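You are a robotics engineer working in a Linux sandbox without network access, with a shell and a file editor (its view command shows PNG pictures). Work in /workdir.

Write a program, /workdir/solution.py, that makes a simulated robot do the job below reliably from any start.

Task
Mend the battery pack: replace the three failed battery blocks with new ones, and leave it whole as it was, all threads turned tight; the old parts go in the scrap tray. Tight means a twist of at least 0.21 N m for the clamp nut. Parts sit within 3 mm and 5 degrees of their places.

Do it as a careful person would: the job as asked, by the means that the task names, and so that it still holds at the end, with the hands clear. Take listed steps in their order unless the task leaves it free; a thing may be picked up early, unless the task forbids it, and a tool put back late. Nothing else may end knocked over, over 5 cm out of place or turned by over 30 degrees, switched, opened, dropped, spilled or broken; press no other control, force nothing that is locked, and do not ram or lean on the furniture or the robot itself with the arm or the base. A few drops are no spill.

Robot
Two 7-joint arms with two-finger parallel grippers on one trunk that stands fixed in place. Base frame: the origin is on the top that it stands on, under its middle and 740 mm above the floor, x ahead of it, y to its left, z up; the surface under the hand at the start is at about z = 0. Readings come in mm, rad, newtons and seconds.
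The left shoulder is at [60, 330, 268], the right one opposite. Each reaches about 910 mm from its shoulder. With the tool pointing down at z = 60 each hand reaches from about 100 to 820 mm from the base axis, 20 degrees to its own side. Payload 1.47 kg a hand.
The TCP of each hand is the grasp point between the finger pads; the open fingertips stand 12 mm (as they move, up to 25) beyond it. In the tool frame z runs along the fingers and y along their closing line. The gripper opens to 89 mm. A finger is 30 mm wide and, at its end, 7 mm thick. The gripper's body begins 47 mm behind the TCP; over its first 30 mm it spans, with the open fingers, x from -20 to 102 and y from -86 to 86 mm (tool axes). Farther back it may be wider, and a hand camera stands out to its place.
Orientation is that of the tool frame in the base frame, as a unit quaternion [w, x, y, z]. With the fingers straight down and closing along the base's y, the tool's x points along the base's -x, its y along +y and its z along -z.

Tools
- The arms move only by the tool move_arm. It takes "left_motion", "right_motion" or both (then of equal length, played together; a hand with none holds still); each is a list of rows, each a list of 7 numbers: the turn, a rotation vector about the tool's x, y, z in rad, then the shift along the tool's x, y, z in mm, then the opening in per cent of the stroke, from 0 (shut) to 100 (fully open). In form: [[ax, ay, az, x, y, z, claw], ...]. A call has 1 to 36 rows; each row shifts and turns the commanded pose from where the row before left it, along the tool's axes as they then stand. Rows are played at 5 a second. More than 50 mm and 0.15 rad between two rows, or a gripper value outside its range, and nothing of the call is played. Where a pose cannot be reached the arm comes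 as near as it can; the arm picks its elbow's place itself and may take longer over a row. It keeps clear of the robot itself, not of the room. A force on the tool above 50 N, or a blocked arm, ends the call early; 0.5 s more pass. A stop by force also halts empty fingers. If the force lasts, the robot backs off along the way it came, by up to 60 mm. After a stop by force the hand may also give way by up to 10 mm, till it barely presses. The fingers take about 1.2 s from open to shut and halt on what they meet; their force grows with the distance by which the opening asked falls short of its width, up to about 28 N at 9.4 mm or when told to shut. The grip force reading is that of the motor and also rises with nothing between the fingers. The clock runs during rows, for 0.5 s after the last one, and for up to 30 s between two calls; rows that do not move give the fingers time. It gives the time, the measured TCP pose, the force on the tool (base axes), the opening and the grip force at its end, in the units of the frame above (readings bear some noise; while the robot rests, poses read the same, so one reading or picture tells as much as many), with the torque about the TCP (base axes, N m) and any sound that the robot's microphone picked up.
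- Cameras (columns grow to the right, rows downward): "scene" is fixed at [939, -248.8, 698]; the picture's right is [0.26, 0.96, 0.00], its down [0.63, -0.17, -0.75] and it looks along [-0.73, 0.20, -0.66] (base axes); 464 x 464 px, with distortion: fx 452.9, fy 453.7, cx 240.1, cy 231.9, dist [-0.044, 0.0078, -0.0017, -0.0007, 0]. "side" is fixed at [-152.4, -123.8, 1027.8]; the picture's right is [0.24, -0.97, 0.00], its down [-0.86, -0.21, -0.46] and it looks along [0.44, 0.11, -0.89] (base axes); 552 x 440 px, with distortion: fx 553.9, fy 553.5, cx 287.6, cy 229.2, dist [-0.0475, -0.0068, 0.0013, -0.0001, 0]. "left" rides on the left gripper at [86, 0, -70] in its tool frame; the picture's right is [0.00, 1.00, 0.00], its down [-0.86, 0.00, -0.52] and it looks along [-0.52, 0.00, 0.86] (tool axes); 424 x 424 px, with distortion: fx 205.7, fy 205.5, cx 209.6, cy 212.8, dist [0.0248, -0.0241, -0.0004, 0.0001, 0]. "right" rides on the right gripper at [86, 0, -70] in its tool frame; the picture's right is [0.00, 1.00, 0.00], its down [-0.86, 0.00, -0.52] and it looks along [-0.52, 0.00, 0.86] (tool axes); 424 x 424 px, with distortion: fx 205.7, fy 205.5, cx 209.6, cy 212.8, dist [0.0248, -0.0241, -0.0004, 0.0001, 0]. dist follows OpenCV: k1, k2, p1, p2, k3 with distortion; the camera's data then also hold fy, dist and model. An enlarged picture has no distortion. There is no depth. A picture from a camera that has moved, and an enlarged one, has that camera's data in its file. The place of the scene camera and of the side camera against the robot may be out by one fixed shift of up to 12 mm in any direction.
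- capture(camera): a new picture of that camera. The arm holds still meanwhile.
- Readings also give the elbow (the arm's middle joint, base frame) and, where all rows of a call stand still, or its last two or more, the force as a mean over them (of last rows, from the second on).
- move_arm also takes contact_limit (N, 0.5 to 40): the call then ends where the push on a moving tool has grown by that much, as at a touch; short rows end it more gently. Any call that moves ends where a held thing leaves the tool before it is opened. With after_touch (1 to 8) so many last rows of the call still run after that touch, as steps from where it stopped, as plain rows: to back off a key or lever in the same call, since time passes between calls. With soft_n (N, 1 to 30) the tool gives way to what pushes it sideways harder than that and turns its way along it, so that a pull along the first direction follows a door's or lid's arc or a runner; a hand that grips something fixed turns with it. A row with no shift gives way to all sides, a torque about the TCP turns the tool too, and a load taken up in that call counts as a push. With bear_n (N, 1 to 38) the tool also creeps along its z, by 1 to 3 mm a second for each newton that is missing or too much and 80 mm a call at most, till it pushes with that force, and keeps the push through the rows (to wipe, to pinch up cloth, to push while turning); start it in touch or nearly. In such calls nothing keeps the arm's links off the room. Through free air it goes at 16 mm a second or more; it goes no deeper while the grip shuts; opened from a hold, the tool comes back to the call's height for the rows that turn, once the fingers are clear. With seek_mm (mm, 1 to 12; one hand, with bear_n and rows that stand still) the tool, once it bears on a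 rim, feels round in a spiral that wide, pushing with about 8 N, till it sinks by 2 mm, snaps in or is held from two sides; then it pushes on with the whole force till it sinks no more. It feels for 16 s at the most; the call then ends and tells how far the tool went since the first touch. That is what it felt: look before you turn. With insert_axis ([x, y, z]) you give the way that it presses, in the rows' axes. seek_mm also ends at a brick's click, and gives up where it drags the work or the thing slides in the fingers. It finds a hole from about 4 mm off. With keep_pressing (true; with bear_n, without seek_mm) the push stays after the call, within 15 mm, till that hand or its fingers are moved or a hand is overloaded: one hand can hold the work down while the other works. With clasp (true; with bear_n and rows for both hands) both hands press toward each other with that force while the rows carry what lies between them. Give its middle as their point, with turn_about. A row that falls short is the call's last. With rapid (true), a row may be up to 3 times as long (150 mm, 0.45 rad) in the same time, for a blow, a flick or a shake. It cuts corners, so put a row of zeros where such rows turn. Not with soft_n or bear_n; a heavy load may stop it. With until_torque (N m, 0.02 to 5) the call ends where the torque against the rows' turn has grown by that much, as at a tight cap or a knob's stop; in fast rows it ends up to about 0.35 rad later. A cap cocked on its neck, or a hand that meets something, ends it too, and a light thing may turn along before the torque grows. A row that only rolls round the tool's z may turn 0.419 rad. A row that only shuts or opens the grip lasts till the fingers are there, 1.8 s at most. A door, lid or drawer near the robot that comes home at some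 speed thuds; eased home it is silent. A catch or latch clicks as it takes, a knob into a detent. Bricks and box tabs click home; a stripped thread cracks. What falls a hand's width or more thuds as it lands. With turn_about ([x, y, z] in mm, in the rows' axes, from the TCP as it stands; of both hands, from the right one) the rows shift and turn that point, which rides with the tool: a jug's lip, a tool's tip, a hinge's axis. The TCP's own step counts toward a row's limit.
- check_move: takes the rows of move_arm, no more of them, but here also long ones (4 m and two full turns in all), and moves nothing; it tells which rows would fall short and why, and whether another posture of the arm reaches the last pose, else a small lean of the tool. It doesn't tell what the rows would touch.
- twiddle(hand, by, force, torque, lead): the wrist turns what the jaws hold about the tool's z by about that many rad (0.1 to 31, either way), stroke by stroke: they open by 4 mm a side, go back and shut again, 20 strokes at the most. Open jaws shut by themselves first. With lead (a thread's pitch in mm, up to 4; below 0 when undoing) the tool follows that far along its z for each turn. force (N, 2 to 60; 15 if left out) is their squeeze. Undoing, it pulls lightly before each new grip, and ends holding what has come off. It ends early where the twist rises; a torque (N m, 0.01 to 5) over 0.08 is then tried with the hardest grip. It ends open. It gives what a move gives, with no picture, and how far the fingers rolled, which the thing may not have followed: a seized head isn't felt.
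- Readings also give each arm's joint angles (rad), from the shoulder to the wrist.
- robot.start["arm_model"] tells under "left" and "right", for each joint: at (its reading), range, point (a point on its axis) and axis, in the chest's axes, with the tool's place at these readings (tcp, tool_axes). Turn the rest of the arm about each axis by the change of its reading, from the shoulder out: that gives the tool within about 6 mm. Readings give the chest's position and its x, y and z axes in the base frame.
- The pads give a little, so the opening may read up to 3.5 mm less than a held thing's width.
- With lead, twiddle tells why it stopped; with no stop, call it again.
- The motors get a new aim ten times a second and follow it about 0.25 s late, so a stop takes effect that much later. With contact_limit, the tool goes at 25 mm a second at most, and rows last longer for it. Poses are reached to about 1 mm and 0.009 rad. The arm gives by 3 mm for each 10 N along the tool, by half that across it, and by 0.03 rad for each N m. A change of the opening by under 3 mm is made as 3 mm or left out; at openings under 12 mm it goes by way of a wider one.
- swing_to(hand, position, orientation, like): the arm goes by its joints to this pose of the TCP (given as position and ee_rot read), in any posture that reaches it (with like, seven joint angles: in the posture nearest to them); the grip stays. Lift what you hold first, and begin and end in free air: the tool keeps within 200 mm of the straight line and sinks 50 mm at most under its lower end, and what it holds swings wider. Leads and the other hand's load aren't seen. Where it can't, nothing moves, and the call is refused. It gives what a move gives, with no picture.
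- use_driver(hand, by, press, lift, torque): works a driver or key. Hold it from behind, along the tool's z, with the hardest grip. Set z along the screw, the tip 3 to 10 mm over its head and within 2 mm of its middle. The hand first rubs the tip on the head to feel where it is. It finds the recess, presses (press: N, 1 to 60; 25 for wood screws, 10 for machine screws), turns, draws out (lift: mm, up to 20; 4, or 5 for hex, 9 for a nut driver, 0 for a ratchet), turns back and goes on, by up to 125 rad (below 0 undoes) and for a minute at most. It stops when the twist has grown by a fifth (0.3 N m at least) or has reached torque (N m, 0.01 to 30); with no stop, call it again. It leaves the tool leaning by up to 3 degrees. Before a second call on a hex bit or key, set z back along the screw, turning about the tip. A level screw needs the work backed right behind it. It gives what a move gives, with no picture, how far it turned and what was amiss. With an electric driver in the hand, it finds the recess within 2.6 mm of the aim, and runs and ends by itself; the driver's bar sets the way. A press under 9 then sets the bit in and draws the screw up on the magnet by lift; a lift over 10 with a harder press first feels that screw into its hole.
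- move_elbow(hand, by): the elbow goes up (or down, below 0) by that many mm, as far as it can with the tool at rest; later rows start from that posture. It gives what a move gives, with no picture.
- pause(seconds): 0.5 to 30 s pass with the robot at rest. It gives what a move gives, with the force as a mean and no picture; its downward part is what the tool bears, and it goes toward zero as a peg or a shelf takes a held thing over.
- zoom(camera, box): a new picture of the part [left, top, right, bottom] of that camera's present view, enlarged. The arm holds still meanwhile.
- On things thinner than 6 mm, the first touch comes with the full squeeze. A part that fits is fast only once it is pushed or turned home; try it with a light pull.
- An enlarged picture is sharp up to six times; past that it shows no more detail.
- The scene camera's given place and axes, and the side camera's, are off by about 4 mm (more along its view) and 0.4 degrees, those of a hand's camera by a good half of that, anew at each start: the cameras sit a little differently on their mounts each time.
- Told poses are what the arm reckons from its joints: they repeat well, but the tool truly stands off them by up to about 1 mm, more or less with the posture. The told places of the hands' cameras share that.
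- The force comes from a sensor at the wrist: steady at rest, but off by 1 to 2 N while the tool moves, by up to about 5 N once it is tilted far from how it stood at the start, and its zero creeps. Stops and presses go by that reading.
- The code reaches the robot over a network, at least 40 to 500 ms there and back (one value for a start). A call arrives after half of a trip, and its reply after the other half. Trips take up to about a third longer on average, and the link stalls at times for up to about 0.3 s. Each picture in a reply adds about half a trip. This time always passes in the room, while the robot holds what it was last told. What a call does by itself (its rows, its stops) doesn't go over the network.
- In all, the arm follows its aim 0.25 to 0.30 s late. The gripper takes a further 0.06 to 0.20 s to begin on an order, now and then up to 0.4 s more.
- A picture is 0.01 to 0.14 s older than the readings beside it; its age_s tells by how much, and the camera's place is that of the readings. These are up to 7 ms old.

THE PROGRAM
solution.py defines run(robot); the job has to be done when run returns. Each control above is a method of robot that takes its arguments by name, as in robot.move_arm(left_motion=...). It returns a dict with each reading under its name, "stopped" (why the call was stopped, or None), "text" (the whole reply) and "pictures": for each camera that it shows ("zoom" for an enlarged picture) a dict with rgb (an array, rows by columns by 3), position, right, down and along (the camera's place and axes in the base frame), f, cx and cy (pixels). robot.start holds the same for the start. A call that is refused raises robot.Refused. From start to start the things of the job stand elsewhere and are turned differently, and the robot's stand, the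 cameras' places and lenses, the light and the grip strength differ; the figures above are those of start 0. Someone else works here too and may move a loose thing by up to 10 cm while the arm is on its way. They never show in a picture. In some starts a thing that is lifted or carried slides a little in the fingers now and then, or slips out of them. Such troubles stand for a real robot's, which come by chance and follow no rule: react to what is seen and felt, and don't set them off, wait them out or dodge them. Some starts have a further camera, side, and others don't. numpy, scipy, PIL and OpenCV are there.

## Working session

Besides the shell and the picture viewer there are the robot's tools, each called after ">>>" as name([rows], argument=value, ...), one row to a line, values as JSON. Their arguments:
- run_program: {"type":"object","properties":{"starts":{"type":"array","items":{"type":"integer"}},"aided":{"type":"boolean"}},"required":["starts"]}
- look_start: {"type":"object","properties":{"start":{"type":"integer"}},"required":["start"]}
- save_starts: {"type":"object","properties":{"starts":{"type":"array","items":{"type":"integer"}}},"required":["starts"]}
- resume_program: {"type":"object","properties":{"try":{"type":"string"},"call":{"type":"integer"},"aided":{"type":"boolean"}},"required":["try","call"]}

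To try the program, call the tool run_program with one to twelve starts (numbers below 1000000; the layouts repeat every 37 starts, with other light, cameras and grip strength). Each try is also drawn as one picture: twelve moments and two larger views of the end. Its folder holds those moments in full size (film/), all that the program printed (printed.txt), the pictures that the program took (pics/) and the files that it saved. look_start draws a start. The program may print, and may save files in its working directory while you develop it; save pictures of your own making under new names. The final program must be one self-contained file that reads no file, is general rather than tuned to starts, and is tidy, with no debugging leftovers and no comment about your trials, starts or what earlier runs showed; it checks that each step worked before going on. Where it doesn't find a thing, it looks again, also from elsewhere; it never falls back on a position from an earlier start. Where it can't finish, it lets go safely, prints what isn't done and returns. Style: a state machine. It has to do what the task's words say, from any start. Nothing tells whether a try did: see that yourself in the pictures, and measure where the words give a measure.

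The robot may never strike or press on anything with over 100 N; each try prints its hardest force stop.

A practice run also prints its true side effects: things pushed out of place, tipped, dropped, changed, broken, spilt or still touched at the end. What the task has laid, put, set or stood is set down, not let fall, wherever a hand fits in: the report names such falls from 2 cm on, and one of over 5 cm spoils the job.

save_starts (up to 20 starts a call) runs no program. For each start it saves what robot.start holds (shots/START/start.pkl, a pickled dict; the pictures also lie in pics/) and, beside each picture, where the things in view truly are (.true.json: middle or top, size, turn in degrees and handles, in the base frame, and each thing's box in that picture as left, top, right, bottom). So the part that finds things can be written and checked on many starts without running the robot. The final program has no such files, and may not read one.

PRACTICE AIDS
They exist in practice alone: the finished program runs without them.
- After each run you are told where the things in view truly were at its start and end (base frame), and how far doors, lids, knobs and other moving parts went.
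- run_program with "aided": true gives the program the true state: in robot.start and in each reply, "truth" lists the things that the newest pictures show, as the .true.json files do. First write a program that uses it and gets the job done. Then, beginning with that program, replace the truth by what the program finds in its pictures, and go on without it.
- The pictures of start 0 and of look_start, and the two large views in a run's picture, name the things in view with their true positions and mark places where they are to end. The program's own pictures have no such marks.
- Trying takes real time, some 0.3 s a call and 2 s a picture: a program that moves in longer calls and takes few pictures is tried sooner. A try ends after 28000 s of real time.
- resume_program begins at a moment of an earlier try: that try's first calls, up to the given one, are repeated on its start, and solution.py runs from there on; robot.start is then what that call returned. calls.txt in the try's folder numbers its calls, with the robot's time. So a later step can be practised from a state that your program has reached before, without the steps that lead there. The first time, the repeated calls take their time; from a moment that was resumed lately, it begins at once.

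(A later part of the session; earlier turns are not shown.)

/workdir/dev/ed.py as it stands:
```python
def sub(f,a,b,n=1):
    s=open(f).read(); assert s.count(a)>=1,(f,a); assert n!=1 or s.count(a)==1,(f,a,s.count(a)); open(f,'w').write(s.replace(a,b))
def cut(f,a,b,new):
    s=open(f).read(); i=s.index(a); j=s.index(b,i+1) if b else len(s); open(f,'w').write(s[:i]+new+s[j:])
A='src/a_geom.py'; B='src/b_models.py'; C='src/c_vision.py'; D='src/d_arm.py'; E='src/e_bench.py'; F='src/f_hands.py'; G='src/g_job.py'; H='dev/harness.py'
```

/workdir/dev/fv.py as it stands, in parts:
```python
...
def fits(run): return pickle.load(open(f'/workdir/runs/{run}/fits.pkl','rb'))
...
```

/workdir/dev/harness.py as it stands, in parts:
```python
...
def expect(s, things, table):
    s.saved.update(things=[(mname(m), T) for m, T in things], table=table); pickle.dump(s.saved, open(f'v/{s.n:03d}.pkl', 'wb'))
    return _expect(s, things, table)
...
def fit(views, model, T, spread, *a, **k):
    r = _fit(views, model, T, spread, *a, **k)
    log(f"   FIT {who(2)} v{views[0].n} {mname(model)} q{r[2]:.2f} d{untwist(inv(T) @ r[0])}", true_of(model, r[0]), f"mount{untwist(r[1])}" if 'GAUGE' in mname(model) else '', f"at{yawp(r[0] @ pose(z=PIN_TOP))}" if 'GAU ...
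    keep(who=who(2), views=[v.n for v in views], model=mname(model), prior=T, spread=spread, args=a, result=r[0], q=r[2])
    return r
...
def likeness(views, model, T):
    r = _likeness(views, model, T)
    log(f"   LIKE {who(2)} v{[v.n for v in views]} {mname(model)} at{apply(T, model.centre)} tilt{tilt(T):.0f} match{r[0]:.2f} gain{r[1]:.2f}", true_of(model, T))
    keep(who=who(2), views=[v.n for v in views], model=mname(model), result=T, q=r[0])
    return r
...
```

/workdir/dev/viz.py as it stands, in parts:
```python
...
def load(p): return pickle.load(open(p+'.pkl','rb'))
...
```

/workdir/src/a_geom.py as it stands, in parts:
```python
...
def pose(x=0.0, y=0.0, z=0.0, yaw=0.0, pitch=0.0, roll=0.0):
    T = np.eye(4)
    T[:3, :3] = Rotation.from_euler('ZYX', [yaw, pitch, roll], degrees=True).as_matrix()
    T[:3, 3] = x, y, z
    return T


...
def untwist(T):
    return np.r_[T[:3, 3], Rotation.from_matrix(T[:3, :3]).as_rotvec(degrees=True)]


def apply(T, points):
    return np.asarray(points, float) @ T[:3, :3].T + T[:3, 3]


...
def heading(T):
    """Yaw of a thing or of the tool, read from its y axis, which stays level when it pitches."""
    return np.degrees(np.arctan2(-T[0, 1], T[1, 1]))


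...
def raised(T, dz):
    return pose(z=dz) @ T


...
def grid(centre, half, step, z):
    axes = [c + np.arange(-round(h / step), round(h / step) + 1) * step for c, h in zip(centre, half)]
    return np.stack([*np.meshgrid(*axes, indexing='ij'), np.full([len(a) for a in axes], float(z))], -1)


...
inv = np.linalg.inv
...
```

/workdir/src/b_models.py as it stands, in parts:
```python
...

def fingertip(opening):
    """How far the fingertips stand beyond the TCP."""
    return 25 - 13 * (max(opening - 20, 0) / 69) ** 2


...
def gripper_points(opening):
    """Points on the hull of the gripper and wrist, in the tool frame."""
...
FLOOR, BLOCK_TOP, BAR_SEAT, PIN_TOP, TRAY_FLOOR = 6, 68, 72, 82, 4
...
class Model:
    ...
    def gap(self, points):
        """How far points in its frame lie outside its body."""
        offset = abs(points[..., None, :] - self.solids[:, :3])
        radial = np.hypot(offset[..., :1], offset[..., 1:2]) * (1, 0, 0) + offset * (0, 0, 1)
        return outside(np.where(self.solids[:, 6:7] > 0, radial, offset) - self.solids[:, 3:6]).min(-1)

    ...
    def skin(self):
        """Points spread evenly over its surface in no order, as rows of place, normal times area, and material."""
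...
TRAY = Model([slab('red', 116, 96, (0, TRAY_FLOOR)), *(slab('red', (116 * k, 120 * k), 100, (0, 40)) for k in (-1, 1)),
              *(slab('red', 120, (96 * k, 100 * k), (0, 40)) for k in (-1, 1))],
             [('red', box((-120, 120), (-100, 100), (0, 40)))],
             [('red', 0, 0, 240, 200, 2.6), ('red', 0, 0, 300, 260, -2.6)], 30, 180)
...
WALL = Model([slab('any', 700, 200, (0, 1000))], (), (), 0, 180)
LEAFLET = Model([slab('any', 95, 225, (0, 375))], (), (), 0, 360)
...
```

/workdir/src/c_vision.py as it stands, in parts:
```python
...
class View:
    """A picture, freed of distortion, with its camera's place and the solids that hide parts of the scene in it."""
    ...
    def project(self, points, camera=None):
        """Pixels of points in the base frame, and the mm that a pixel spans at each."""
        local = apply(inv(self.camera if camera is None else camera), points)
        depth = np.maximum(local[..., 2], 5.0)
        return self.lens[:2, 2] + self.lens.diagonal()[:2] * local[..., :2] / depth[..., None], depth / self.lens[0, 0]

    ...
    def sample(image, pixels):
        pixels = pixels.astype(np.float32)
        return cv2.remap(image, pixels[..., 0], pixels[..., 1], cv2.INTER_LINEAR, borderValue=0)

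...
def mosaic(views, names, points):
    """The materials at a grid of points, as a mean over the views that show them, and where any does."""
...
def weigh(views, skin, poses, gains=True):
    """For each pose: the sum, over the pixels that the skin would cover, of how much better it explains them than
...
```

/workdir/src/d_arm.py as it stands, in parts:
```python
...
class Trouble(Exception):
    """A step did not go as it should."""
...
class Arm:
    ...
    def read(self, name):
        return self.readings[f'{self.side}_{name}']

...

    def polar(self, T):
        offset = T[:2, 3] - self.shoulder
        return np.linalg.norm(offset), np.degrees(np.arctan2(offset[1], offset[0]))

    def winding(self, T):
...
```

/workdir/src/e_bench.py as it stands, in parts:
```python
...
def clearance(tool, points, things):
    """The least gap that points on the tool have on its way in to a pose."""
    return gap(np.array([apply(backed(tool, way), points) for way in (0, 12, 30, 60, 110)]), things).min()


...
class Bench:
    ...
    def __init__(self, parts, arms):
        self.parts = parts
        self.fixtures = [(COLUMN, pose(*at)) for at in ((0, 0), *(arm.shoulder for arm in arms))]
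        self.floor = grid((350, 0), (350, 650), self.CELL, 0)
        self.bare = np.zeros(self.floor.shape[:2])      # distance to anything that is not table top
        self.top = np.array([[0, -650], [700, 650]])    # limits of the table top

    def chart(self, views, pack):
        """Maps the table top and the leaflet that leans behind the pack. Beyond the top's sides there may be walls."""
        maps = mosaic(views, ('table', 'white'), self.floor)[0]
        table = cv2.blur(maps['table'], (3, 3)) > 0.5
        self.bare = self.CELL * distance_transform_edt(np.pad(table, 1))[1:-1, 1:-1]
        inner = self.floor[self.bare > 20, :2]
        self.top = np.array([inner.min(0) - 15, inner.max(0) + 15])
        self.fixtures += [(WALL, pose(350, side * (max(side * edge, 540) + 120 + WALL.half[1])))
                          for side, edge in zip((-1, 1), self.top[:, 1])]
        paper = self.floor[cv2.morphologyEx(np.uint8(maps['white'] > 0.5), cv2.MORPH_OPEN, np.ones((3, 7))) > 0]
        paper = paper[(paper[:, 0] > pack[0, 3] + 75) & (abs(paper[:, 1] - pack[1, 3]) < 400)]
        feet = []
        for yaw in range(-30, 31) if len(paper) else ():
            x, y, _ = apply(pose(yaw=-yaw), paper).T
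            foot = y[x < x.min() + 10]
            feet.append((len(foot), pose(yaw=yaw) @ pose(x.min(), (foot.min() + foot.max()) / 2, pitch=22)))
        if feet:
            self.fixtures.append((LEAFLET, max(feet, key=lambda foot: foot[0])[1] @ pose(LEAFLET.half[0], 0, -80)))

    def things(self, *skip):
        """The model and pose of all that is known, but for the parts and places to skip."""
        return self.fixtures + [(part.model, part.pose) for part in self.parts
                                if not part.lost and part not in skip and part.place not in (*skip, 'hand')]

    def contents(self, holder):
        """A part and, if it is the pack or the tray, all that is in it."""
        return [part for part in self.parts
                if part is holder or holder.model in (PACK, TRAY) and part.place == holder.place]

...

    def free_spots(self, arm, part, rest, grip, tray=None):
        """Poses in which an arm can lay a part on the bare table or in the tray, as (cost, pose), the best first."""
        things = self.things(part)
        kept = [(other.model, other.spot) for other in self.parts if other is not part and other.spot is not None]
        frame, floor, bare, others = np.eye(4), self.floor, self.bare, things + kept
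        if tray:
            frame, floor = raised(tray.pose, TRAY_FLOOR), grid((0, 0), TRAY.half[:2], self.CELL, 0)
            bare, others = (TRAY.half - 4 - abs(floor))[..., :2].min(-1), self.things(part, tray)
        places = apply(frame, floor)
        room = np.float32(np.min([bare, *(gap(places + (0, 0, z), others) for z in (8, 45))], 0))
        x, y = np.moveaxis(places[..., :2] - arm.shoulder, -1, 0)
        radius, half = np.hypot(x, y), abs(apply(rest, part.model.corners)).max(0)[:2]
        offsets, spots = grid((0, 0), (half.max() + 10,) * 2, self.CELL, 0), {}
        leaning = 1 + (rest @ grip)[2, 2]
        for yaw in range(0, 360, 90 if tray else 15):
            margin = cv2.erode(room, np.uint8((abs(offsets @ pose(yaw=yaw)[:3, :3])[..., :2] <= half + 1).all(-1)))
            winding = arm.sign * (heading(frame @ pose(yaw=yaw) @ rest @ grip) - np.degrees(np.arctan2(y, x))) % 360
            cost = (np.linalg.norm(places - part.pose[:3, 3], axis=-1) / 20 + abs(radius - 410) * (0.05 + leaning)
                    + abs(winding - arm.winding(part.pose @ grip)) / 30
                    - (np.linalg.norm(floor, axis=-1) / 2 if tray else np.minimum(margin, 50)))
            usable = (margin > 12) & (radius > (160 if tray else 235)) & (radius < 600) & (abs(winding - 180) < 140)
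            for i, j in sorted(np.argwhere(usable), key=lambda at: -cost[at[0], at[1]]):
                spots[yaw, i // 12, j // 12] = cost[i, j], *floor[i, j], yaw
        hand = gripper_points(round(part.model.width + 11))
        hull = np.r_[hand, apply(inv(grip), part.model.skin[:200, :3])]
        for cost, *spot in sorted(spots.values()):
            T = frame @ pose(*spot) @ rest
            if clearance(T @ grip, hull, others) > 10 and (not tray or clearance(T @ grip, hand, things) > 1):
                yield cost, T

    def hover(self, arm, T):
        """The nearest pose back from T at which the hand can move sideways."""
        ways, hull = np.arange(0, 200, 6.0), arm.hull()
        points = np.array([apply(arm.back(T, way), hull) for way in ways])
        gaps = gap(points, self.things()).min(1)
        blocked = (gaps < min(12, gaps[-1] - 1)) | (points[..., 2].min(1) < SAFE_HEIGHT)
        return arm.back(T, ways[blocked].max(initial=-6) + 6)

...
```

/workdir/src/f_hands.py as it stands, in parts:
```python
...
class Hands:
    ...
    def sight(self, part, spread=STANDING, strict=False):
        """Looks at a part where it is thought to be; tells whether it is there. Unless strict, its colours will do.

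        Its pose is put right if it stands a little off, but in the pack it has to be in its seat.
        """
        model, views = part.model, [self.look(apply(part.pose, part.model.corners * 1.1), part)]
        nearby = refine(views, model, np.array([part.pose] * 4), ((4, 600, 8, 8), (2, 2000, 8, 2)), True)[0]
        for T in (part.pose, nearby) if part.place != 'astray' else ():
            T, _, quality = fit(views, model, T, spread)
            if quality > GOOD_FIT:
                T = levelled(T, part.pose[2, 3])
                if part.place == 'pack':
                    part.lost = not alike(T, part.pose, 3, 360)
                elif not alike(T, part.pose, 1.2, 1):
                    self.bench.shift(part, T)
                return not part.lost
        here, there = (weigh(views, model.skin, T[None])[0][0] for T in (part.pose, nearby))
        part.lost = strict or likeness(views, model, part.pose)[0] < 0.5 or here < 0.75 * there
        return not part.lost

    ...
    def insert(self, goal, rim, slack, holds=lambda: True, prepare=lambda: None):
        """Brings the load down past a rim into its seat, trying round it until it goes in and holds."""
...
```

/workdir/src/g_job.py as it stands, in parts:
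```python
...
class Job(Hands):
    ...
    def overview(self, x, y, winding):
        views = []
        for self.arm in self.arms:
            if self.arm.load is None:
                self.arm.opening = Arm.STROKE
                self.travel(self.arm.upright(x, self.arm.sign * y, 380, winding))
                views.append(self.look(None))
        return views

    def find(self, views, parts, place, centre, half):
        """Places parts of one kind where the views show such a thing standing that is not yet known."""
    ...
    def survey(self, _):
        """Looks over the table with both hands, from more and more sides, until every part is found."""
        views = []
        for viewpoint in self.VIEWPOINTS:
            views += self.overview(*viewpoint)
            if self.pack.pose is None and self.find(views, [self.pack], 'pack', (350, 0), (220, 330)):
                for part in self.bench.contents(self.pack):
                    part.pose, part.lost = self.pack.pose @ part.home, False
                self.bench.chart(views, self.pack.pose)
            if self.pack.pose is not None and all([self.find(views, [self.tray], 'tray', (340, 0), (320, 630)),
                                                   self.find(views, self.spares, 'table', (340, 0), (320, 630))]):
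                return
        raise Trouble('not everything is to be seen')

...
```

View /workdir/tmp/m.png

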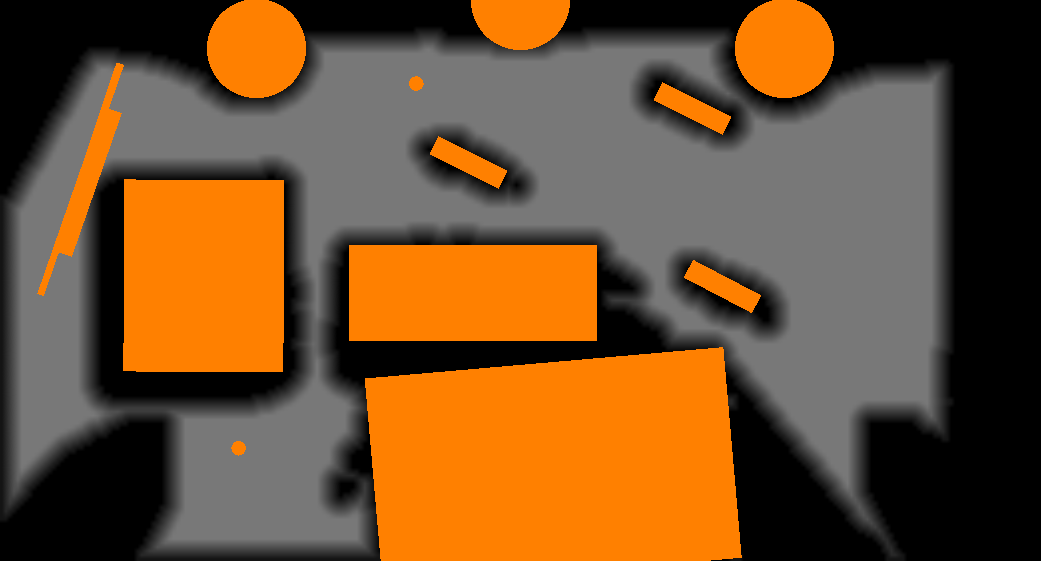

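```bash
cd /workdir && python - <<'EOF'
import sys; sys.path.insert(0,'dev')
from ed import *
sub(D,'''    def polar(self, T):
        offset = T[:2, 3] - self.shoulder
        return np.linalg.norm(offset), np.degrees(np.arctan2(offset[1], offset[0]))
''','''    def bearing(self, T):
        return np.degrees(np.arctan2(*(T[:2, 3] - self.shoulder)[::-1]))

    def span(self, T):
        """How far the wrist is out from the shoulder with the tool at T."""
        return np.linalg.norm(apply(T, WRIST_POINT)[:2] - self.shoulder)
''')
for f in (D,E,F,G):
    s=open(f).read()
    import re
    s=re.sub(r'\.polar\(((?:[^()]|\([^()]*\))*)\)\[1\]',r'.bearing(\1)',s)
    s=re.sub(r'\.polar\(((?:[^()]|\([^()]*\))*)\)\[0\]',r'.span(\1)',s)
    open(f,'w').write(s)
sub(D,'130 < self.span(T) < 720','130 < self.span(T) < 700')
sub(A,'''def fingertip(opening):''','''WRIST_POINT = (0, 0, -247)      # in the tool frame


def fingertip(opening):''')
cut(E,'    def chart(self, views, pack):','        self.fixtures += [(WALL','''    def chart(self, views, pack):
        """Maps the table top and the leaflet that leans behind the pack. Beyond the top's sides there may be walls."""
        maps = mosaic(views, ('table', 'white'), self.floor)[0]
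        table = cv2.blur(maps['table'], (3, 3)) > 0.5
        inner = self.floor[distance_transform_edt(np.pad(table, 1))[1:-1, 1:-1] > 4, :2]
        self.top = np.array([inner.min(0) - 15, inner.max(0) + 15])
''')
sub(E,'''@ pose(LEAFLET.half[0], 0, -80)))
''','''@ pose(LEAFLET.half[0], 0, -80)))
        odd = np.any([view.sample(view.open * (1 - view.expect(self.things(), self.top).known),
                                  view.project(self.floor)[0]) > 0.5 for view in views], 0)
        odd = cv2.morphologyEx(np.uint8(odd & ~table), cv2.MORPH_OPEN, np.ones((3, 3)))
        inside = (abs(self.floor[..., :2] - self.top.mean(0)) < np.diff(self.top, axis=0) / 2 - 15).all(-1)
        self.bare = self.CELL * distance_transform_edt(inside & (odd == 0))
''')
sub(E,'# distance to anything that is not table top',"# distance to the table's edges and to anything unknown")
cut(E,'    def free_spots(','    def hover(','''    def free_spots(self, arm, part, rest, grip, tray=None):
        """Poses in which an arm can lay a part on the table or in the tray, as (cost, pose), the best first.

        Those that take from the room that is kept for other parts come last.
        """
        things, hand = self.things(part), gripper_points(round(part.model.width + 11))
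        hull = np.r_[hand, apply(inv(grip), part.model.skin[:200, :3])]
        kept = [(other.model, other.spot) for other in self.parts if other is not part and other.spot is not None]
        frame, floor, bare, others = np.eye(4), self.floor, self.bare, things
        if tray:
            frame, floor = raised(tray.pose, TRAY_FLOOR), grid((0, 0), TRAY.half[:2], self.CELL, 0)
            bare, others, kept = (TRAY.half - 4 - abs(floor))[..., :2].min(-1), self.things(part, tray), []
        places, half = apply(frame, floor), abs(apply(rest, part.model.corners)).max(0)[:2]
        offsets = grid((0, 0), (half.max() + 10,) * 2, self.CELL, 0)
        bearing = np.degrees(np.arctan2(places[..., 1] - arm.shoulder[1], places[..., 0] - arm.shoulder[0]))
        for toll, obstacles in ((0, others + kept), (200, others))[:1 + bool(kept)]:
            room, spots = np.float32(np.min([bare, *(gap(places + (0, 0, z), obstacles) for z in (8, 45))], 0)), {}
            for yaw in range(0, 360, 90 if tray else 15):
                tool = pose(yaw=heading(frame) + yaw) @ rest @ grip
                margin = cv2.erode(room, np.uint8((abs(offsets @ pose(yaw=yaw)[:3, :3])[..., :2] <= half + 1).all(-1)))
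                span = np.linalg.norm((places + apply(tool, WRIST_POINT))[..., :2] - arm.shoulder, axis=-1)
                winding = arm.sign * (heading(tool) - bearing) % 360
                cost = (np.linalg.norm(places - part.pose[:3, 3], axis=-1) / 20 + abs(span - 410) * (0.6 + 0.55 * tool[2, 2])
                        + abs(winding - arm.winding(part.pose @ grip)) / 30
                        - (np.linalg.norm(floor, axis=-1) / 2 if tray else np.minimum(margin, 50)))
                usable = (margin > 12) & (span > (160 if tray else 235)) & (span < 600) & (abs(winding - 180) < 140)
                for i, j in sorted(np.argwhere(usable), key=lambda at: -cost[at[0], at[1]]):
                    spots[yaw, i // 10, j // 10] = cost[i, j] + toll, *floor[i, j], yaw
            for cost, *spot in sorted(spots.values()):
                T = frame @ pose(*spot) @ rest
                if clearance(T @ grip, hull, obstacles) > 10 and (not tray or clearance(T @ grip, hand, things) > 1):
                    yield cost, T

''')
cut(G,'''        views = []
        for viewpoint in self.VIEWPOINTS:
            views += self.overview(*viewpoint)
            if self.pack.pose is None''','        raise Trouble(\'not everything','''        views = self.overview(*self.VIEWPOINTS[0])
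        for viewpoint in self.VIEWPOINTS[1:]:
            views += self.overview(*viewpoint)
            if self.pack.pose is None and self.find(views, [self.pack], 'pack', (350, 0), (220, 330)):
                for part in self.bench.contents(self.pack):
                    part.pose, part.lost = self.pack.pose @ part.home, False
            if self.pack.pose is not None and all([self.find(views, [self.tray], 'tray', (340, 0), (320, 630)),
                                                   self.find(views, self.spares, 'table', (340, 0), (320, 630))]):
                return self.bench.chart(views, self.pack.pose)
''')
sub(F,'''        for T in (part.pose, nearby) if part.place != 'astray' else ():
            T, _, quality = fit(views, model, T, spread)
''','''        tries = ((part.pose, (2, 1.5, 1)), (part.pose, (6, 3, 1.5, 1)), (nearby, (6, 3, 1.5, 1)))
        for T, spans in tries[part.place != 'pack':] if part.place != 'astray' else ():
            T, _, quality = fit(views, model, T, spread, spans)
''')
sub(F,'''        here, there = (weigh(views, model.skin, T[None])[0][0] for T in (part.pose, nearby))
        part.lost = strict or likeness(views, model, part.pose)[0] < 0.5 or here < 0.75 * there
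''','''        (here, there), (area, _) = weigh(views, model.skin, np.array([part.pose, nearby]))
        part.lost = strict or likeness(views, model, part.pose)[0] < 0.5 or here + 0.06 * area < 0.78 * there
''')
EOF
grep -n 'polar' src/*.py dev/x9.py dev/harness.py
cat > dev/t9.py <<'EOF'
import sys; sys.path.insert(0,'/workdir/dev')
from st import *
def view(run,n):
    d=pickle.load(open(f'/workdir/runs/{run}/v/{n:03d}.pkl','rb')); p=dict(d['pic']); p['rgb']=cv2.imdecode(p['png'],1)
    v=View(p,d['mount'],d['cover']); v.d=d; return v
# tight fits of parts in the pack
for run in sorted(glob.glob('runs/02[1-9]_*')):
    run=run[5:]
    try: F=pickle.load(open(f'runs/{run}/fits.pkl','rb'))
    except Exception: continue
    seen=set()
    for f in F:
        if 'sight' in f['who'] and 'prior' in f and f['prior'][2,3]>5 and f['views'][0] not in seen:
            seen.add(f['views'][0]); v=view(run,f['views'][0])
            if 'things' not in v.d: continue
            v.expect([(getattr(M,m),T) for m,T in v.d['things']],v.d['table']); m=getattr(M,f['model'])
            T,_,q=fit([v],m,f['prior'],f['spread'],(2,1.5,1))
            off=[round(fit([v],m,f['prior']@pose(*d),f['spread'],(2,1.5,1))[2],2) for d in ((6,0),(0,6),(-12,0),(0,-12),(42,0),(0,42))]
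            print(run,f['views'][0],f['model'],f"wide {f['q']:.2f} tight {q:.2f}",untwist(inv(f['prior'])@T)[[0,1,5]],np.array(off))
EOF
python dev/t9.py 2>&1 | awk '{if ($5<0.62 || $7<0.62 || NR%6==0) print}' | head -70
```

```text
021_start1 20 CLAMP_BAR wide 0.60 tight 0.60 [-0.11  1.28  0.04] [0.19 0.34 0.04 0.07 0.   0.  ]
021_start1 26 FAILED_BLOCK wide 0.97 tight 0.97 [-0.62  0.    0.1 ] [0.13 0.07 0.13 0.2  0.   0.66]
021_start1 43 NEW_BLOCK wide 0.08 tight 0.09 [1.35 0.93 1.24] [0.16 0.05 0.3  0.13 0.03 0.03]
021_start1 62 NEW_BLOCK wide 0.99 tight 0.99 [-0.8   0.71 -0.19] [0.23 0.09 0.2  0.12 0.   0.03]
023_start4 28 NUT wide 0.60 tight 0.60 [-0.8  -0.33  0.06] [ 0.1   0.56  0.1   0.03 -0.    0.  ]
024_start0 24 NUT wide 0.67 tight 0.67 [ 0.25  0.28 -0.24] [0.15 0.73 0.04 0.05 0.   0.06]
024_start0 30 RED_BAR wide 0.51 tight 0.51 [ 0.89 -0.85 -0.05] [0.19 0.15 0.06 0.13 0.17 0.12]
024_start0 32 BLACK_BAR wide 0.54 tight 0.54 [-0.26  0.36  0.21] [0.17 0.03 0.01 0.04 0.04 0.08]
024_start0 52 FAILED_BLOCK wide 0.99 tight 0.99 [-0.62  0.01  0.13] [0.11 0.07 0.2  0.28 0.   0.55]
024_start0 134 NUT wide 0.70 tight 0.76 [-0.3  0.8  0.6] [0.2  0.91 0.05 0.05 0.03 0.03]
024_start3 28 CLAMP_BAR wide 0.58 tight 0.58 [ 0.57  0.03 -0.07] [0.42 0.34 0.05 0.12 0.   0.  ]
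024_start3 32 BLACK_BAR wide 0.54 tight 0.54 [ 0.26 -0.48  0.07] [0.16 0.06 0.01 0.04 0.04 0.  ]
024_start3 67 NEW_BLOCK wide 0.99 tight 0.99 [-0.2  -0.22 -0.09] [0.25 0.11 0.12 0.13 0.   0.04]
025_start12 28 CLAMP_BAR wide 0.60 tight 0.60 [ 0.49  0.31 -0.12] [0.6  0.43 0.05 0.13 0.   0.  ]
025_start12 46 NEW_BLOCK wide 0.99 tight 0.99 [0.06 0.59 0.04] [0.21 0.1  0.15 0.12 0.   0.97]
025_start5 26 NUT wide 0.64 tight 0.63 [-0.16  0.47 -0.  ] [0.24 0.13 0.04 0.02 0.   0.03]
025_start5 32 BLACK_BAR wide 0.53 tight 0.53 [ 0.47 -0.06  0.09] [ 0.15  0.17  0.21  0.18  0.03 -0.  ]
025_start5 40 FAILED_BLOCK wide 0.99 tight 0.99 [ 0.23  0.03 -0.03] [0.12 0.2  0.11 0.27 0.   0.02]
025_start5 105 NUT wide 0.61 tight 0.64 [-0.85 -0.66 -0.11] [0.04 0.35 0.01 0.01 0.05 0.  ]
026_start39 24 NUT wide 0.76 tight 0.77 [-0.39 -0.59  0.03] [0.57 0.08 0.06 0.12 0.   0.13]
026_start39 55 CLAMP_BAR wide 0.60 tight 0.60 [ 0.51  0.32 -0.05] [0.3  0.41 0.06 0.12 0.   0.  ]
026_start47 28 CLAMP_BAR wide 0.64 tight 0.64 [ 0.65 -0.15  0.04] [0.65 0.3  0.06 0.05 0.   0.  ]
029_start47 8 BLACK_BAR wide 0.29 tight 0.50 [-1.08 -1.18  0.24] [0.1  0.08 0.13 0.01 0.04 0.  ]Traceback (most recent call last):
  File "<stdin>", line 20, in <module>
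  File "/workdir/dev/ed.py", line 2, in sub
    s=open(f).read(); assert s.count(a)>=1,(f,a); assert n!=1 or s.count(a)==1,(f,a,s.count(a)); open(f,'w').write(s.replace(a,b))
                             ^^^^^^^^^^^^^
AssertionError: ('src/a_geom.py', 'def fingertip(opening):')
```

```bash
cd /workdir && wc -l src/*.py && cat src/a_geom.py src/b_models.py
```

```text
  113 src/a_geom.py
  219 src/b_models.py
  295 src/c_vision.py
  266 src/d_arm.py
  175 src/e_bench.py
  348 src/f_hands.py
  416 src/g_job.py
 1832 total
"""Mends the battery pack: nuts, clamp bar and bus bars off, failed blocks out, new ones in, all back on."""
from collections import namedtuple
from enum import Enum, auto
from functools import cache, cached_property
from heapq import heapify, heappop, heappush
from itertools import islice, product

import cv2
import numpy as np
from scipy.ndimage import distance_transform_edt, minimum_filter1d
from scipy.spatial.transform import Rotation


# ---------------------------------------------------------------- geometry (mm, degrees, 4 x 4 poses)

def pose(x=0.0, y=0.0, z=0.0, yaw=0.0, pitch=0.0, roll=0.0):
    T = np.eye(4)
    T[:3, :3] = Rotation.from_euler('ZYX', [yaw, pitch, roll], degrees=True).as_matrix()
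    T[:3, 3] = x, y, z
    return T


def twist(v):
    """The pose made of a shift and a rotation vector, or an array of such poses."""
    v = np.asarray(v, float)
    T = np.tile(np.eye(4), (*v.shape[:-1], 1, 1))
    T[..., :3, :3] = Rotation.from_rotvec(v[..., 3:].reshape(-1, 3), degrees=True).as_matrix().reshape(*T.shape[:-2], 3, 3)
    T[..., :3, 3] = v[..., :3]
    return T


def untwist(T):
    return np.r_[T[:3, 3], Rotation.from_matrix(T[:3, :3]).as_rotvec(degrees=True)]


def apply(T, points):
    return np.asarray(points, float) @ T[:3, :3].T + T[:3, 3]


def wrap(angle, period=360.0):
    return (angle + period / 2) % period - period / 2


def ramp(value, low, high):
    return np.clip((value - low) / (high - low), 0, 1)


def heading(T):
    """Yaw of a thing or of the tool, read from its y axis, which stays level when it pitches."""
    return np.degrees(np.arctan2(-T[0, 1], T[1, 1]))


def tilt(T):
    """How far a thing leans from upright."""
    return np.degrees(np.arccos(np.clip(T[..., 2, 2], -1, 1)))


def alike(a, b, distance, angle):
    between = untwist(inv(a) @ b)
    return np.linalg.norm(between[:3]) < distance and np.linalg.norm(between[3:]) < angle


def raised(T, dz):
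    return pose(z=dz) @ T


def levelled(T, z):
    return pose(T[0, 3], T[1, 3], z, heading(T))


def box(x, y, z):
    """Corners of a box, from a pair of limits for each axis."""
    return np.unique([[a, b, c] for a in x for b in y for c in z], axis=0).astype(float)


def patch(x, y, z, length, width):
    return box((x - length / 2, x + length / 2), (y - width / 2, y + width / 2), (z, z))


def ring(x, y, z, radius):
    a = np.linspace(0, 2 * np.pi, 24, endpoint=False)
    return np.c_[x + radius * np.cos(a), y + radius * np.sin(a), np.full(len(a), z)]


def outline(x, y, z, step=8.0):
    """Points round a level rectangle."""
    xs, ys = (np.linspace(*limits, int(abs(limits[1] - limits[0]) / step) + 2) for limits in (x, y))
    return np.array([[a, b, z] for a in xs for b in y] + [[a, b, z] for a in x for b in ys], float)


def grid(centre, half, step, z):
    axes = [c + np.arange(-round(h / step), round(h / step) + 1) * step for c, h in zip(centre, half)]
    return np.stack([*np.meshgrid(*axes, indexing='ij'), np.full([len(a) for a in axes], float(z))], -1)


def outside(beyond):
    """Distance from a box, below 0 inside, for points that lie so far beyond its faces along each axis."""
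    return np.linalg.norm(np.maximum(beyond, 0), axis=-1) + np.minimum(beyond.max(-1), 0)


inv = np.linalg.inv
DOWN = pose(pitch=180)


def within_lean(tool):
    """Whether the tool points down steeply enough for the arm; it can lean farther with its camera on top."""
    return tool[2, 2] < -0.54 and tool[2, 0] > -0.62


def backed(tool, distance):
    """The tool's pose after backing off as straight up as the plane of its pads allows."""
    way = np.array([0, 0, 1]) - tool[2, 1] * tool[:3, 1]
    return pose(*distance * way / np.linalg.norm(way)) @ tool


# ---------------------------------------------------------------- the gripper

def fingertip(opening):
    """How far the fingertips stand beyond the TCP."""
    return 25 - 13 * (max(opening - 20, 0) / 69) ** 2


def gripper_solids(opening):
    """What the hand's camera sees of the gripper, as convex solids in the tool frame."""
    half, tip = opening / 2, fingertip(opening)
    solids = [box((-22, 22), (-60, 60), (-66, -52))]
    for side in (-1, 1):
        solids.append(np.r_[box((-16, 16), (side * (half - 0.3), side * (half + 8)), (tip + 1, tip + 1)),
                            box((-16, 16), (side * (half - 0.3), side * (half + 16)), (tip - 45, tip - 8))])
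        solids.append(np.r_[box((-19, 19), (side * half, side * (half + 26)), (tip - 55, tip - 38)),
                            box((-19, 19), (side * 10, side * (55 + 0.4 * half)), (-60, -55))])
    return solids


def gripper_points(opening):
    """Points on the hull of the gripper and wrist, in the tool frame."""
    half, tip, wide = opening / 2, fingertip(opening), 50 + 0.41 * opening
    points = [outline((-22, 22), (-wide, wide), z) for z in (-47, -62)]
    points += [outline((22, 104), (-45, 45), -47), outline((-45, 110), (-50, 50), -90, 20)]
    points += [ring(0, 0, z, radius) for z, radius in ((-140, 55), (-200, 55), (-270, 70))]
    for side, z in product((-1, 1), np.linspace(tip, -38, 8)):
        thick = np.interp(-z, (-tip, 9 - tip, 35 - tip, 30), (7, 14.5, 16, 42))
        points.append(outline((-15, 15), (side * half, side * (half + thick)), z))
    return np.vstack(points)


# ---------------------------------------------------------------- the parts

SLOTS = (-105, -63, -21, 21, 63, 105)   # along the pack
STUD, RAIL = 140, 38                    # studs and pins along the pack; bus bars across it
FLOOR, BLOCK_TOP, BAR_SEAT, PIN_TOP, TRAY_FLOOR = 6, 68, 72, 82, 4
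NUT_SEAT, NUT_START, STUD_TOP = 76, 83, 86
THREAD, POCKET = 1.25, 17               # the nuts' pitch; the depth of a block's pocket
MATERIALS = ('table', 'plain', 'red', 'orange', 'yellow', 'green', 'any')

# The tool's pose in a part's frame, the width between the fingers, a cost that is 0 for the part's usual grip,
# and the ways to put the part down with it, as (steps left until it stands, pose), the best first.
Grip = namedtuple('Grip', 'pose width cost rests')


def slab(material, x, y, z, rounded=False):
    """A solid from a pair of limits, or a half width, for each axis; a rounded one is an upright cylinder."""
    low, high = np.transpose([sorted(limits) if np.ndim(limits) else (-limits, limits) for limits in (x, y, z)])
    return np.r_[(low + high) / 2, (high - low) / 2, rounded, MATERIALS.index(material)]


def rod(material, x, y, z, radius):
    return slab(material, (x - radius, x + radius), (y - radius, y + radius), z, True)


class Model:
    """The shape and look of a kind of part. Its frame stands on its foot, with x along it toward the red end or side.

    solids: its body, from slab and rod. marks: convex outlines or single edges to fit, each with its channel.
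    pattern: rectangles (material, x, y, length, width, weight) as seen from above at the height face.
    period: the turn after which it looks the same. hold: the TCP's height and the width at its usual grip.
    rests: the ways to put it down, as (steps left until it stands, roll, pitch).
    """

    def __init__(self, solids, marks, pattern, face, period, hold=(0, 0), rests=()):
        self.solids, self.marks, self.pattern, self.face, self.period = np.array(solids), marks, pattern, face, period
        self.height, self.width = hold
        self.turns = range(0, 360, 30 if period < 90 else 180)
        self.half = (abs(self.solids[:, :3]) + self.solids[:, 3:6]).max(0) * (1, 1, 0.5)
        self.centre = np.array([0, 0, self.half[2]])
        self.corners = self.centre + self.half * box((-1, 1), (-1, 1), (-1, 1))
        self.rests = [(steps, pose(pitch=pitch) @ pose(**{'yaw' if period < 90 else 'roll': roll}))
                      for steps, roll, pitch in rests]

    def gap(self, points):
        """How far points in its frame lie outside its body."""
        offset = abs(points[..., None, :] - self.solids[:, :3])
        radial = np.hypot(offset[..., :1], offset[..., 1:2]) * (1, 0, 0) + offset * (0, 0, 1)
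        return outside(np.where(self.solids[:, 6:7] > 0, radial, offset) - self.solids[:, 3:6]).min(-1)

    def cast(self, origin, rays):
        """How far along the rays its body is first met, all solids taken as boxes, and the material there."""
        rays = np.float32(rays + 1e-7)[..., None, :]
        middle, reach = np.float32(self.solids[:, :3] - origin) / rays, np.float32(self.solids[:, 3:6]) / abs(rays)
        near, far = (middle - reach).max(-1), (middle + reach).min(-1)
        near[(near > far) | (near < 0)] = np.inf
        return near.min(-1), self.solids[near.argmin(-1), 7]

    @cached_property
    def skin(self):
        """Points spread evenly over its surface in no order, as rows of place, normal times area, and material."""
        step, rows = np.sqrt((self.solids[:, 3:6].prod(1, keepdims=True) / self.solids[:, 3:6]).sum() / 700), []
        for solid, axis, side in product(self.solids, range(3), (-1, 1)):
            cells = [np.linspace(-1, 1, 2 * int(2 * half / step) + 3)[1::2] for half in solid[3:6]]
            cells[axis] = [side]
            unit = np.array(list(product(*cells)), float)
            normal = np.tile(side * np.eye(3)[axis], (len(unit), 1))
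            area = 4 * solid[3:6].prod() / solid[3 + axis] / len(unit) * (np.pi / 4 if solid[6] else 1)
            if solid[6]:
                unit[:, :2] *= (abs(unit[:, :2]).max(1) / np.hypot(unit[:, 0], unit[:, 1] + 1e-9))[:, None]
                normal = normal if axis == 2 else unit * (1, 1, 0)
            points = solid[:3] + unit * solid[3:6]
            rows.append(np.c_[points, area * normal, np.full(len(unit), solid[7])][self.gap(points + 0.05 * normal) > 0])
        return np.random.default_rng(0).permutation(np.vstack(rows))

    def stance(self, attitude):
        """Its pose when it lies in an attitude with its middle over the origin."""
        x, y, _ = apply(attitude, self.centre)
        return pose(-x, -y, -apply(attitude, self.skin[:, :3])[:, 2].min()) @ attitude

    @cached_property
    def usual_grips(self):
        return [Grip(pose(z=self.height, yaw=turn) @ DOWN, self.width, 0, [(0, np.eye(4))]) for turn in self.turns]

    @cached_property
    def other_grips(self):
        """All grips at which both pads meet enough of it, and with which it can be put down again."""
        closings = [pose(yaw=turn) for turn in self.turns] + [pose(roll=90), pose(roll=-90)]
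        rests = [(steps, self.stance(attitude)) for steps, attitude in self.rests]
        areas, grips = np.linalg.norm(self.skin[:, 3:6], axis=1), []
        for closing, quarter, angle in product(closings, range(0, 360, 90), (0, 15, 35, 55, 75)):
            frame = pose(*self.centre) @ closing @ pose(pitch=quarter + angle)
            x, y, z = apply(inv(frame), self.skin[:, :3]).T
            for shift, depth in product((0, -6, 6, -12, 12, -24, 24, -60, 60, -110, 110), (9, 15, 21, 27)):
                edge = np.minimum(15 - abs(x - shift), z[abs(x - shift) < 15].min(initial=999) + depth - z)
                if not (edge > 1).any():
                    continue
                low, high = y[edge > -2].min(), y[edge > -2].max()
                pads = [(edge > 1) & (abs(y - side) < 1.3) for side in (low, high)]
                area = min(areas[pad].sum() for pad in pads)
                if area > 40 and high - low < 70:
                    tip, lever = z[edge > 0].min() + depth, np.hypot(x[pads[0]].mean(), z[pads[0]].mean())
                    tool = frame @ pose(shift, (low + high) / 2, tip - fingertip(high - low))
                    hand = gripper_points(round(high - low) + 6)
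                    fitting = [(steps, T) for steps, T in rests
                               if within_lean(T @ tool) and apply(T @ tool, hand)[:, 2].min() > (-9 if steps % 1 else 1)]
                    grips.append(Grip(tool, high - low, 10 + 4 * (25 + lever) / np.sqrt(area), fitting))
        return [grip for grip in grips if grip.rests]


def placed(marks, T):
    return [(channel, apply(T, points)) for channel, points in marks]


def joined(things):
    """One model of things, given as (model, pose), that stand square to each other."""
    solids = [np.c_[apply(T, model.solids[:, :3]), model.solids[:, 3:6] @ abs(T[:3, :3]).T, model.solids[:, 6:]]
              for model, T in things]
    return Model(np.vstack(solids), [mark for model, T in things for mark in placed(model.marks, T)], (), 0, 360)


def block_model(label):
    solids = [slab('plain', 48, 12.5, (0, 62)), slab(label, 48.1, 12.6, (32, 56)), slab(label, 27, 11, (62, 62.2)),
              slab('red', (28, 48.1), 12.6, (56, 61)), slab('red', (29, 47), 11, (62, 62.2)),
              *(rod('plain', x, 0, (62, 66), 4) for x in (-RAIL, RAIL))]
    marks = [(label, patch(0, 0, 62.2, 54, 22)), ('red', patch(RAIL, 0, 62.2, 18, 22)),
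             *(('white', ring(x, 0, 66, 3.8)) for x in (-RAIL, RAIL))]
    pattern = [(label, 0, 0, 54, 20, 0.4), ('red', RAIL, 0, 18, 20, 0.6), ('red', RAIL, 0, 44, 46, -0.45),
               ('plain', -RAIL, 0, 18, 20, 0.2)]
    rests = [(0, 0, 0), (1, 0, 90), (1, 0, -90), (2, 90, 0), (2, -90, 0)]
    return Model(solids, marks, pattern, 62, 360, (61.5, 25), rests)


# A bar that is let go while it leans falls on to its foot, or from its back on to its side.
BAR_RESTS = [(steps, side * roll, 0) for steps, roll in ((0, 0), (0.5, 40), (1, 90), (1.5, 140)) for side in (-1, 1)]


def bus_bar_model(colour):
    material, strokes = ('red', [(10, 2.4), (2.4, 10)]) if colour == 'red' else ('plain', [(10, 2.4)])
    solids = [slab(material, 149, 8, (0.2, 12)), slab(material, 30, 7, (12, 24)), slab('orange', 128, 5, (0, 0.2))]
    marks = [('white', patch(x, 0, 12.4, *stroke)) for x in (-85, 85) for stroke in strokes]
    marks += [(colour, box((-149, 149), (-8, 8), (0, 12))), *(('hole', ring(x, 0, 12, 3.5)) for x in (-STUD, STUD))]
    return Model(solids, marks, (), 12, 180, (28.5, 16), BAR_RESTS)


def pack_model():
    solids = [slab('plain', 60, 155, (0, FLOOR)), *(slab('plain', (56 * k, 60 * k), 155, (0, 24)) for k in (-1, 1))]
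    solids += [slab('plain', 53, (y + 14 * k, y + 17 * k), (0, 22)) for y in SLOTS for k in (-1, 1)]
    marks = []
    for y in (-STUD, STUD):
        solids += [rod('plain', 0, y, (0, BLOCK_TOP), 5.5), rod('plain', 0, y, (0, STUD_TOP), 4)]
        for x, material in ((-RAIL, 'plain'), (RAIL, 'red')):
            solids += [slab(material, (x - 8, x + 8), (y - 7.5, y + 7.5), (0, BAR_SEAT)),
                       rod('yellow', x, y, (0, PIN_TOP), 2.5)]
            marks += [('brass', ring(x, y, PIN_TOP, 2))]
    pattern = [('red', RAIL, 0, 14, 298, 0.45), ('plain', -RAIL, 0, 14, 298, 0.15), ('yellow', 0, 0, 16, 306, 0.5),
               ('red', 0, 0, 14, 298, -0.3), ('yellow', 0, 0, 100, 360, -0.3)]
    return Model(solids, marks, pattern, 86, 360)


PACK = pack_model()
NEW_BLOCK, FAILED_BLOCK = block_model('green'), block_model('orange')
RED_BAR, BLACK_BAR = bus_bar_model('red'), bus_bar_model('black')
CLAMP_BAR = Model([slab('yellow', 153, 10, (0, 8)), slab('yellow', 95, 6, (8, 24))],
                  [('yellow', box((-153, 153), (-10, 10), (0.3, 7.7))),
                   *(('yellow', np.array([[152.7 * k, 8 * k, 7.6], [152.7 * k, -8 * k, 7.6]])) for k in (-1, 1))],
                  (), 10, 180, (35, 12), BAR_RESTS)
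NUT = Model([rod('yellow', 0, 0, (16, 30), 13.6), rod('yellow', 0, 0, (0, 16), 9)], [('brass', ring(0, 0, 30, 13.2))],
            (), 30, 1, (38, 27.5), [(0, 0, 0), *((1, roll, 90) for roll in range(0, 360, 30)), (2, 0, 180)])
TRAY = Model([slab('red', 116, 96, (0, TRAY_FLOOR)), *(slab('red', (116 * k, 120 * k), 100, (0, 40)) for k in (-1, 1)),
              *(slab('red', 120, (96 * k, 100 * k), (0, 40)) for k in (-1, 1))],
             [('red', box((-120, 120), (-100, 100), (0, 40)))],
             [('red', 0, 0, 240, 200, 2.6), ('red', 0, 0, 300, 260, -2.6)], 30, 180)
COLUMN = Model([rod('any', 0, 0, (0, 500), 62)], (), (), 0, 1)     # the robot's post, and each of its shoulders
WALL = Model([slab('any', 700, 200, (0, 1000))], (), (), 0, 180)
LEAFLET = Model([slab('any', 95, 225, (0, 375))], (), (), 0, 360)

RED_SEAT, BLACK_SEAT, CLAMP_SEAT = pose(RAIL, 0, BAR_SEAT, 90), pose(-RAIL, 0, BAR_SEAT, 90), pose(0, 0, BLOCK_TOP, 90)


def gauge_model(red_on, black_on):
    """The pack by its finest marks: the signs on the bus bars that are on it, and the pins of those that are off."""
    marks, pins = [], [('brass', ring(x, 0, PIN_TOP - BAR_SEAT, 2)) for x in (-STUD, STUD)]
    for bar, seat, on in ((RED_BAR, RED_SEAT, red_on), (BLACK_BAR, BLACK_SEAT, black_on)):
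        marks += placed([mark for mark in bar.marks if mark[0] == 'white'] if on else pins, seat)
    return Model(PACK.solids, marks, (), 0, 360)
```

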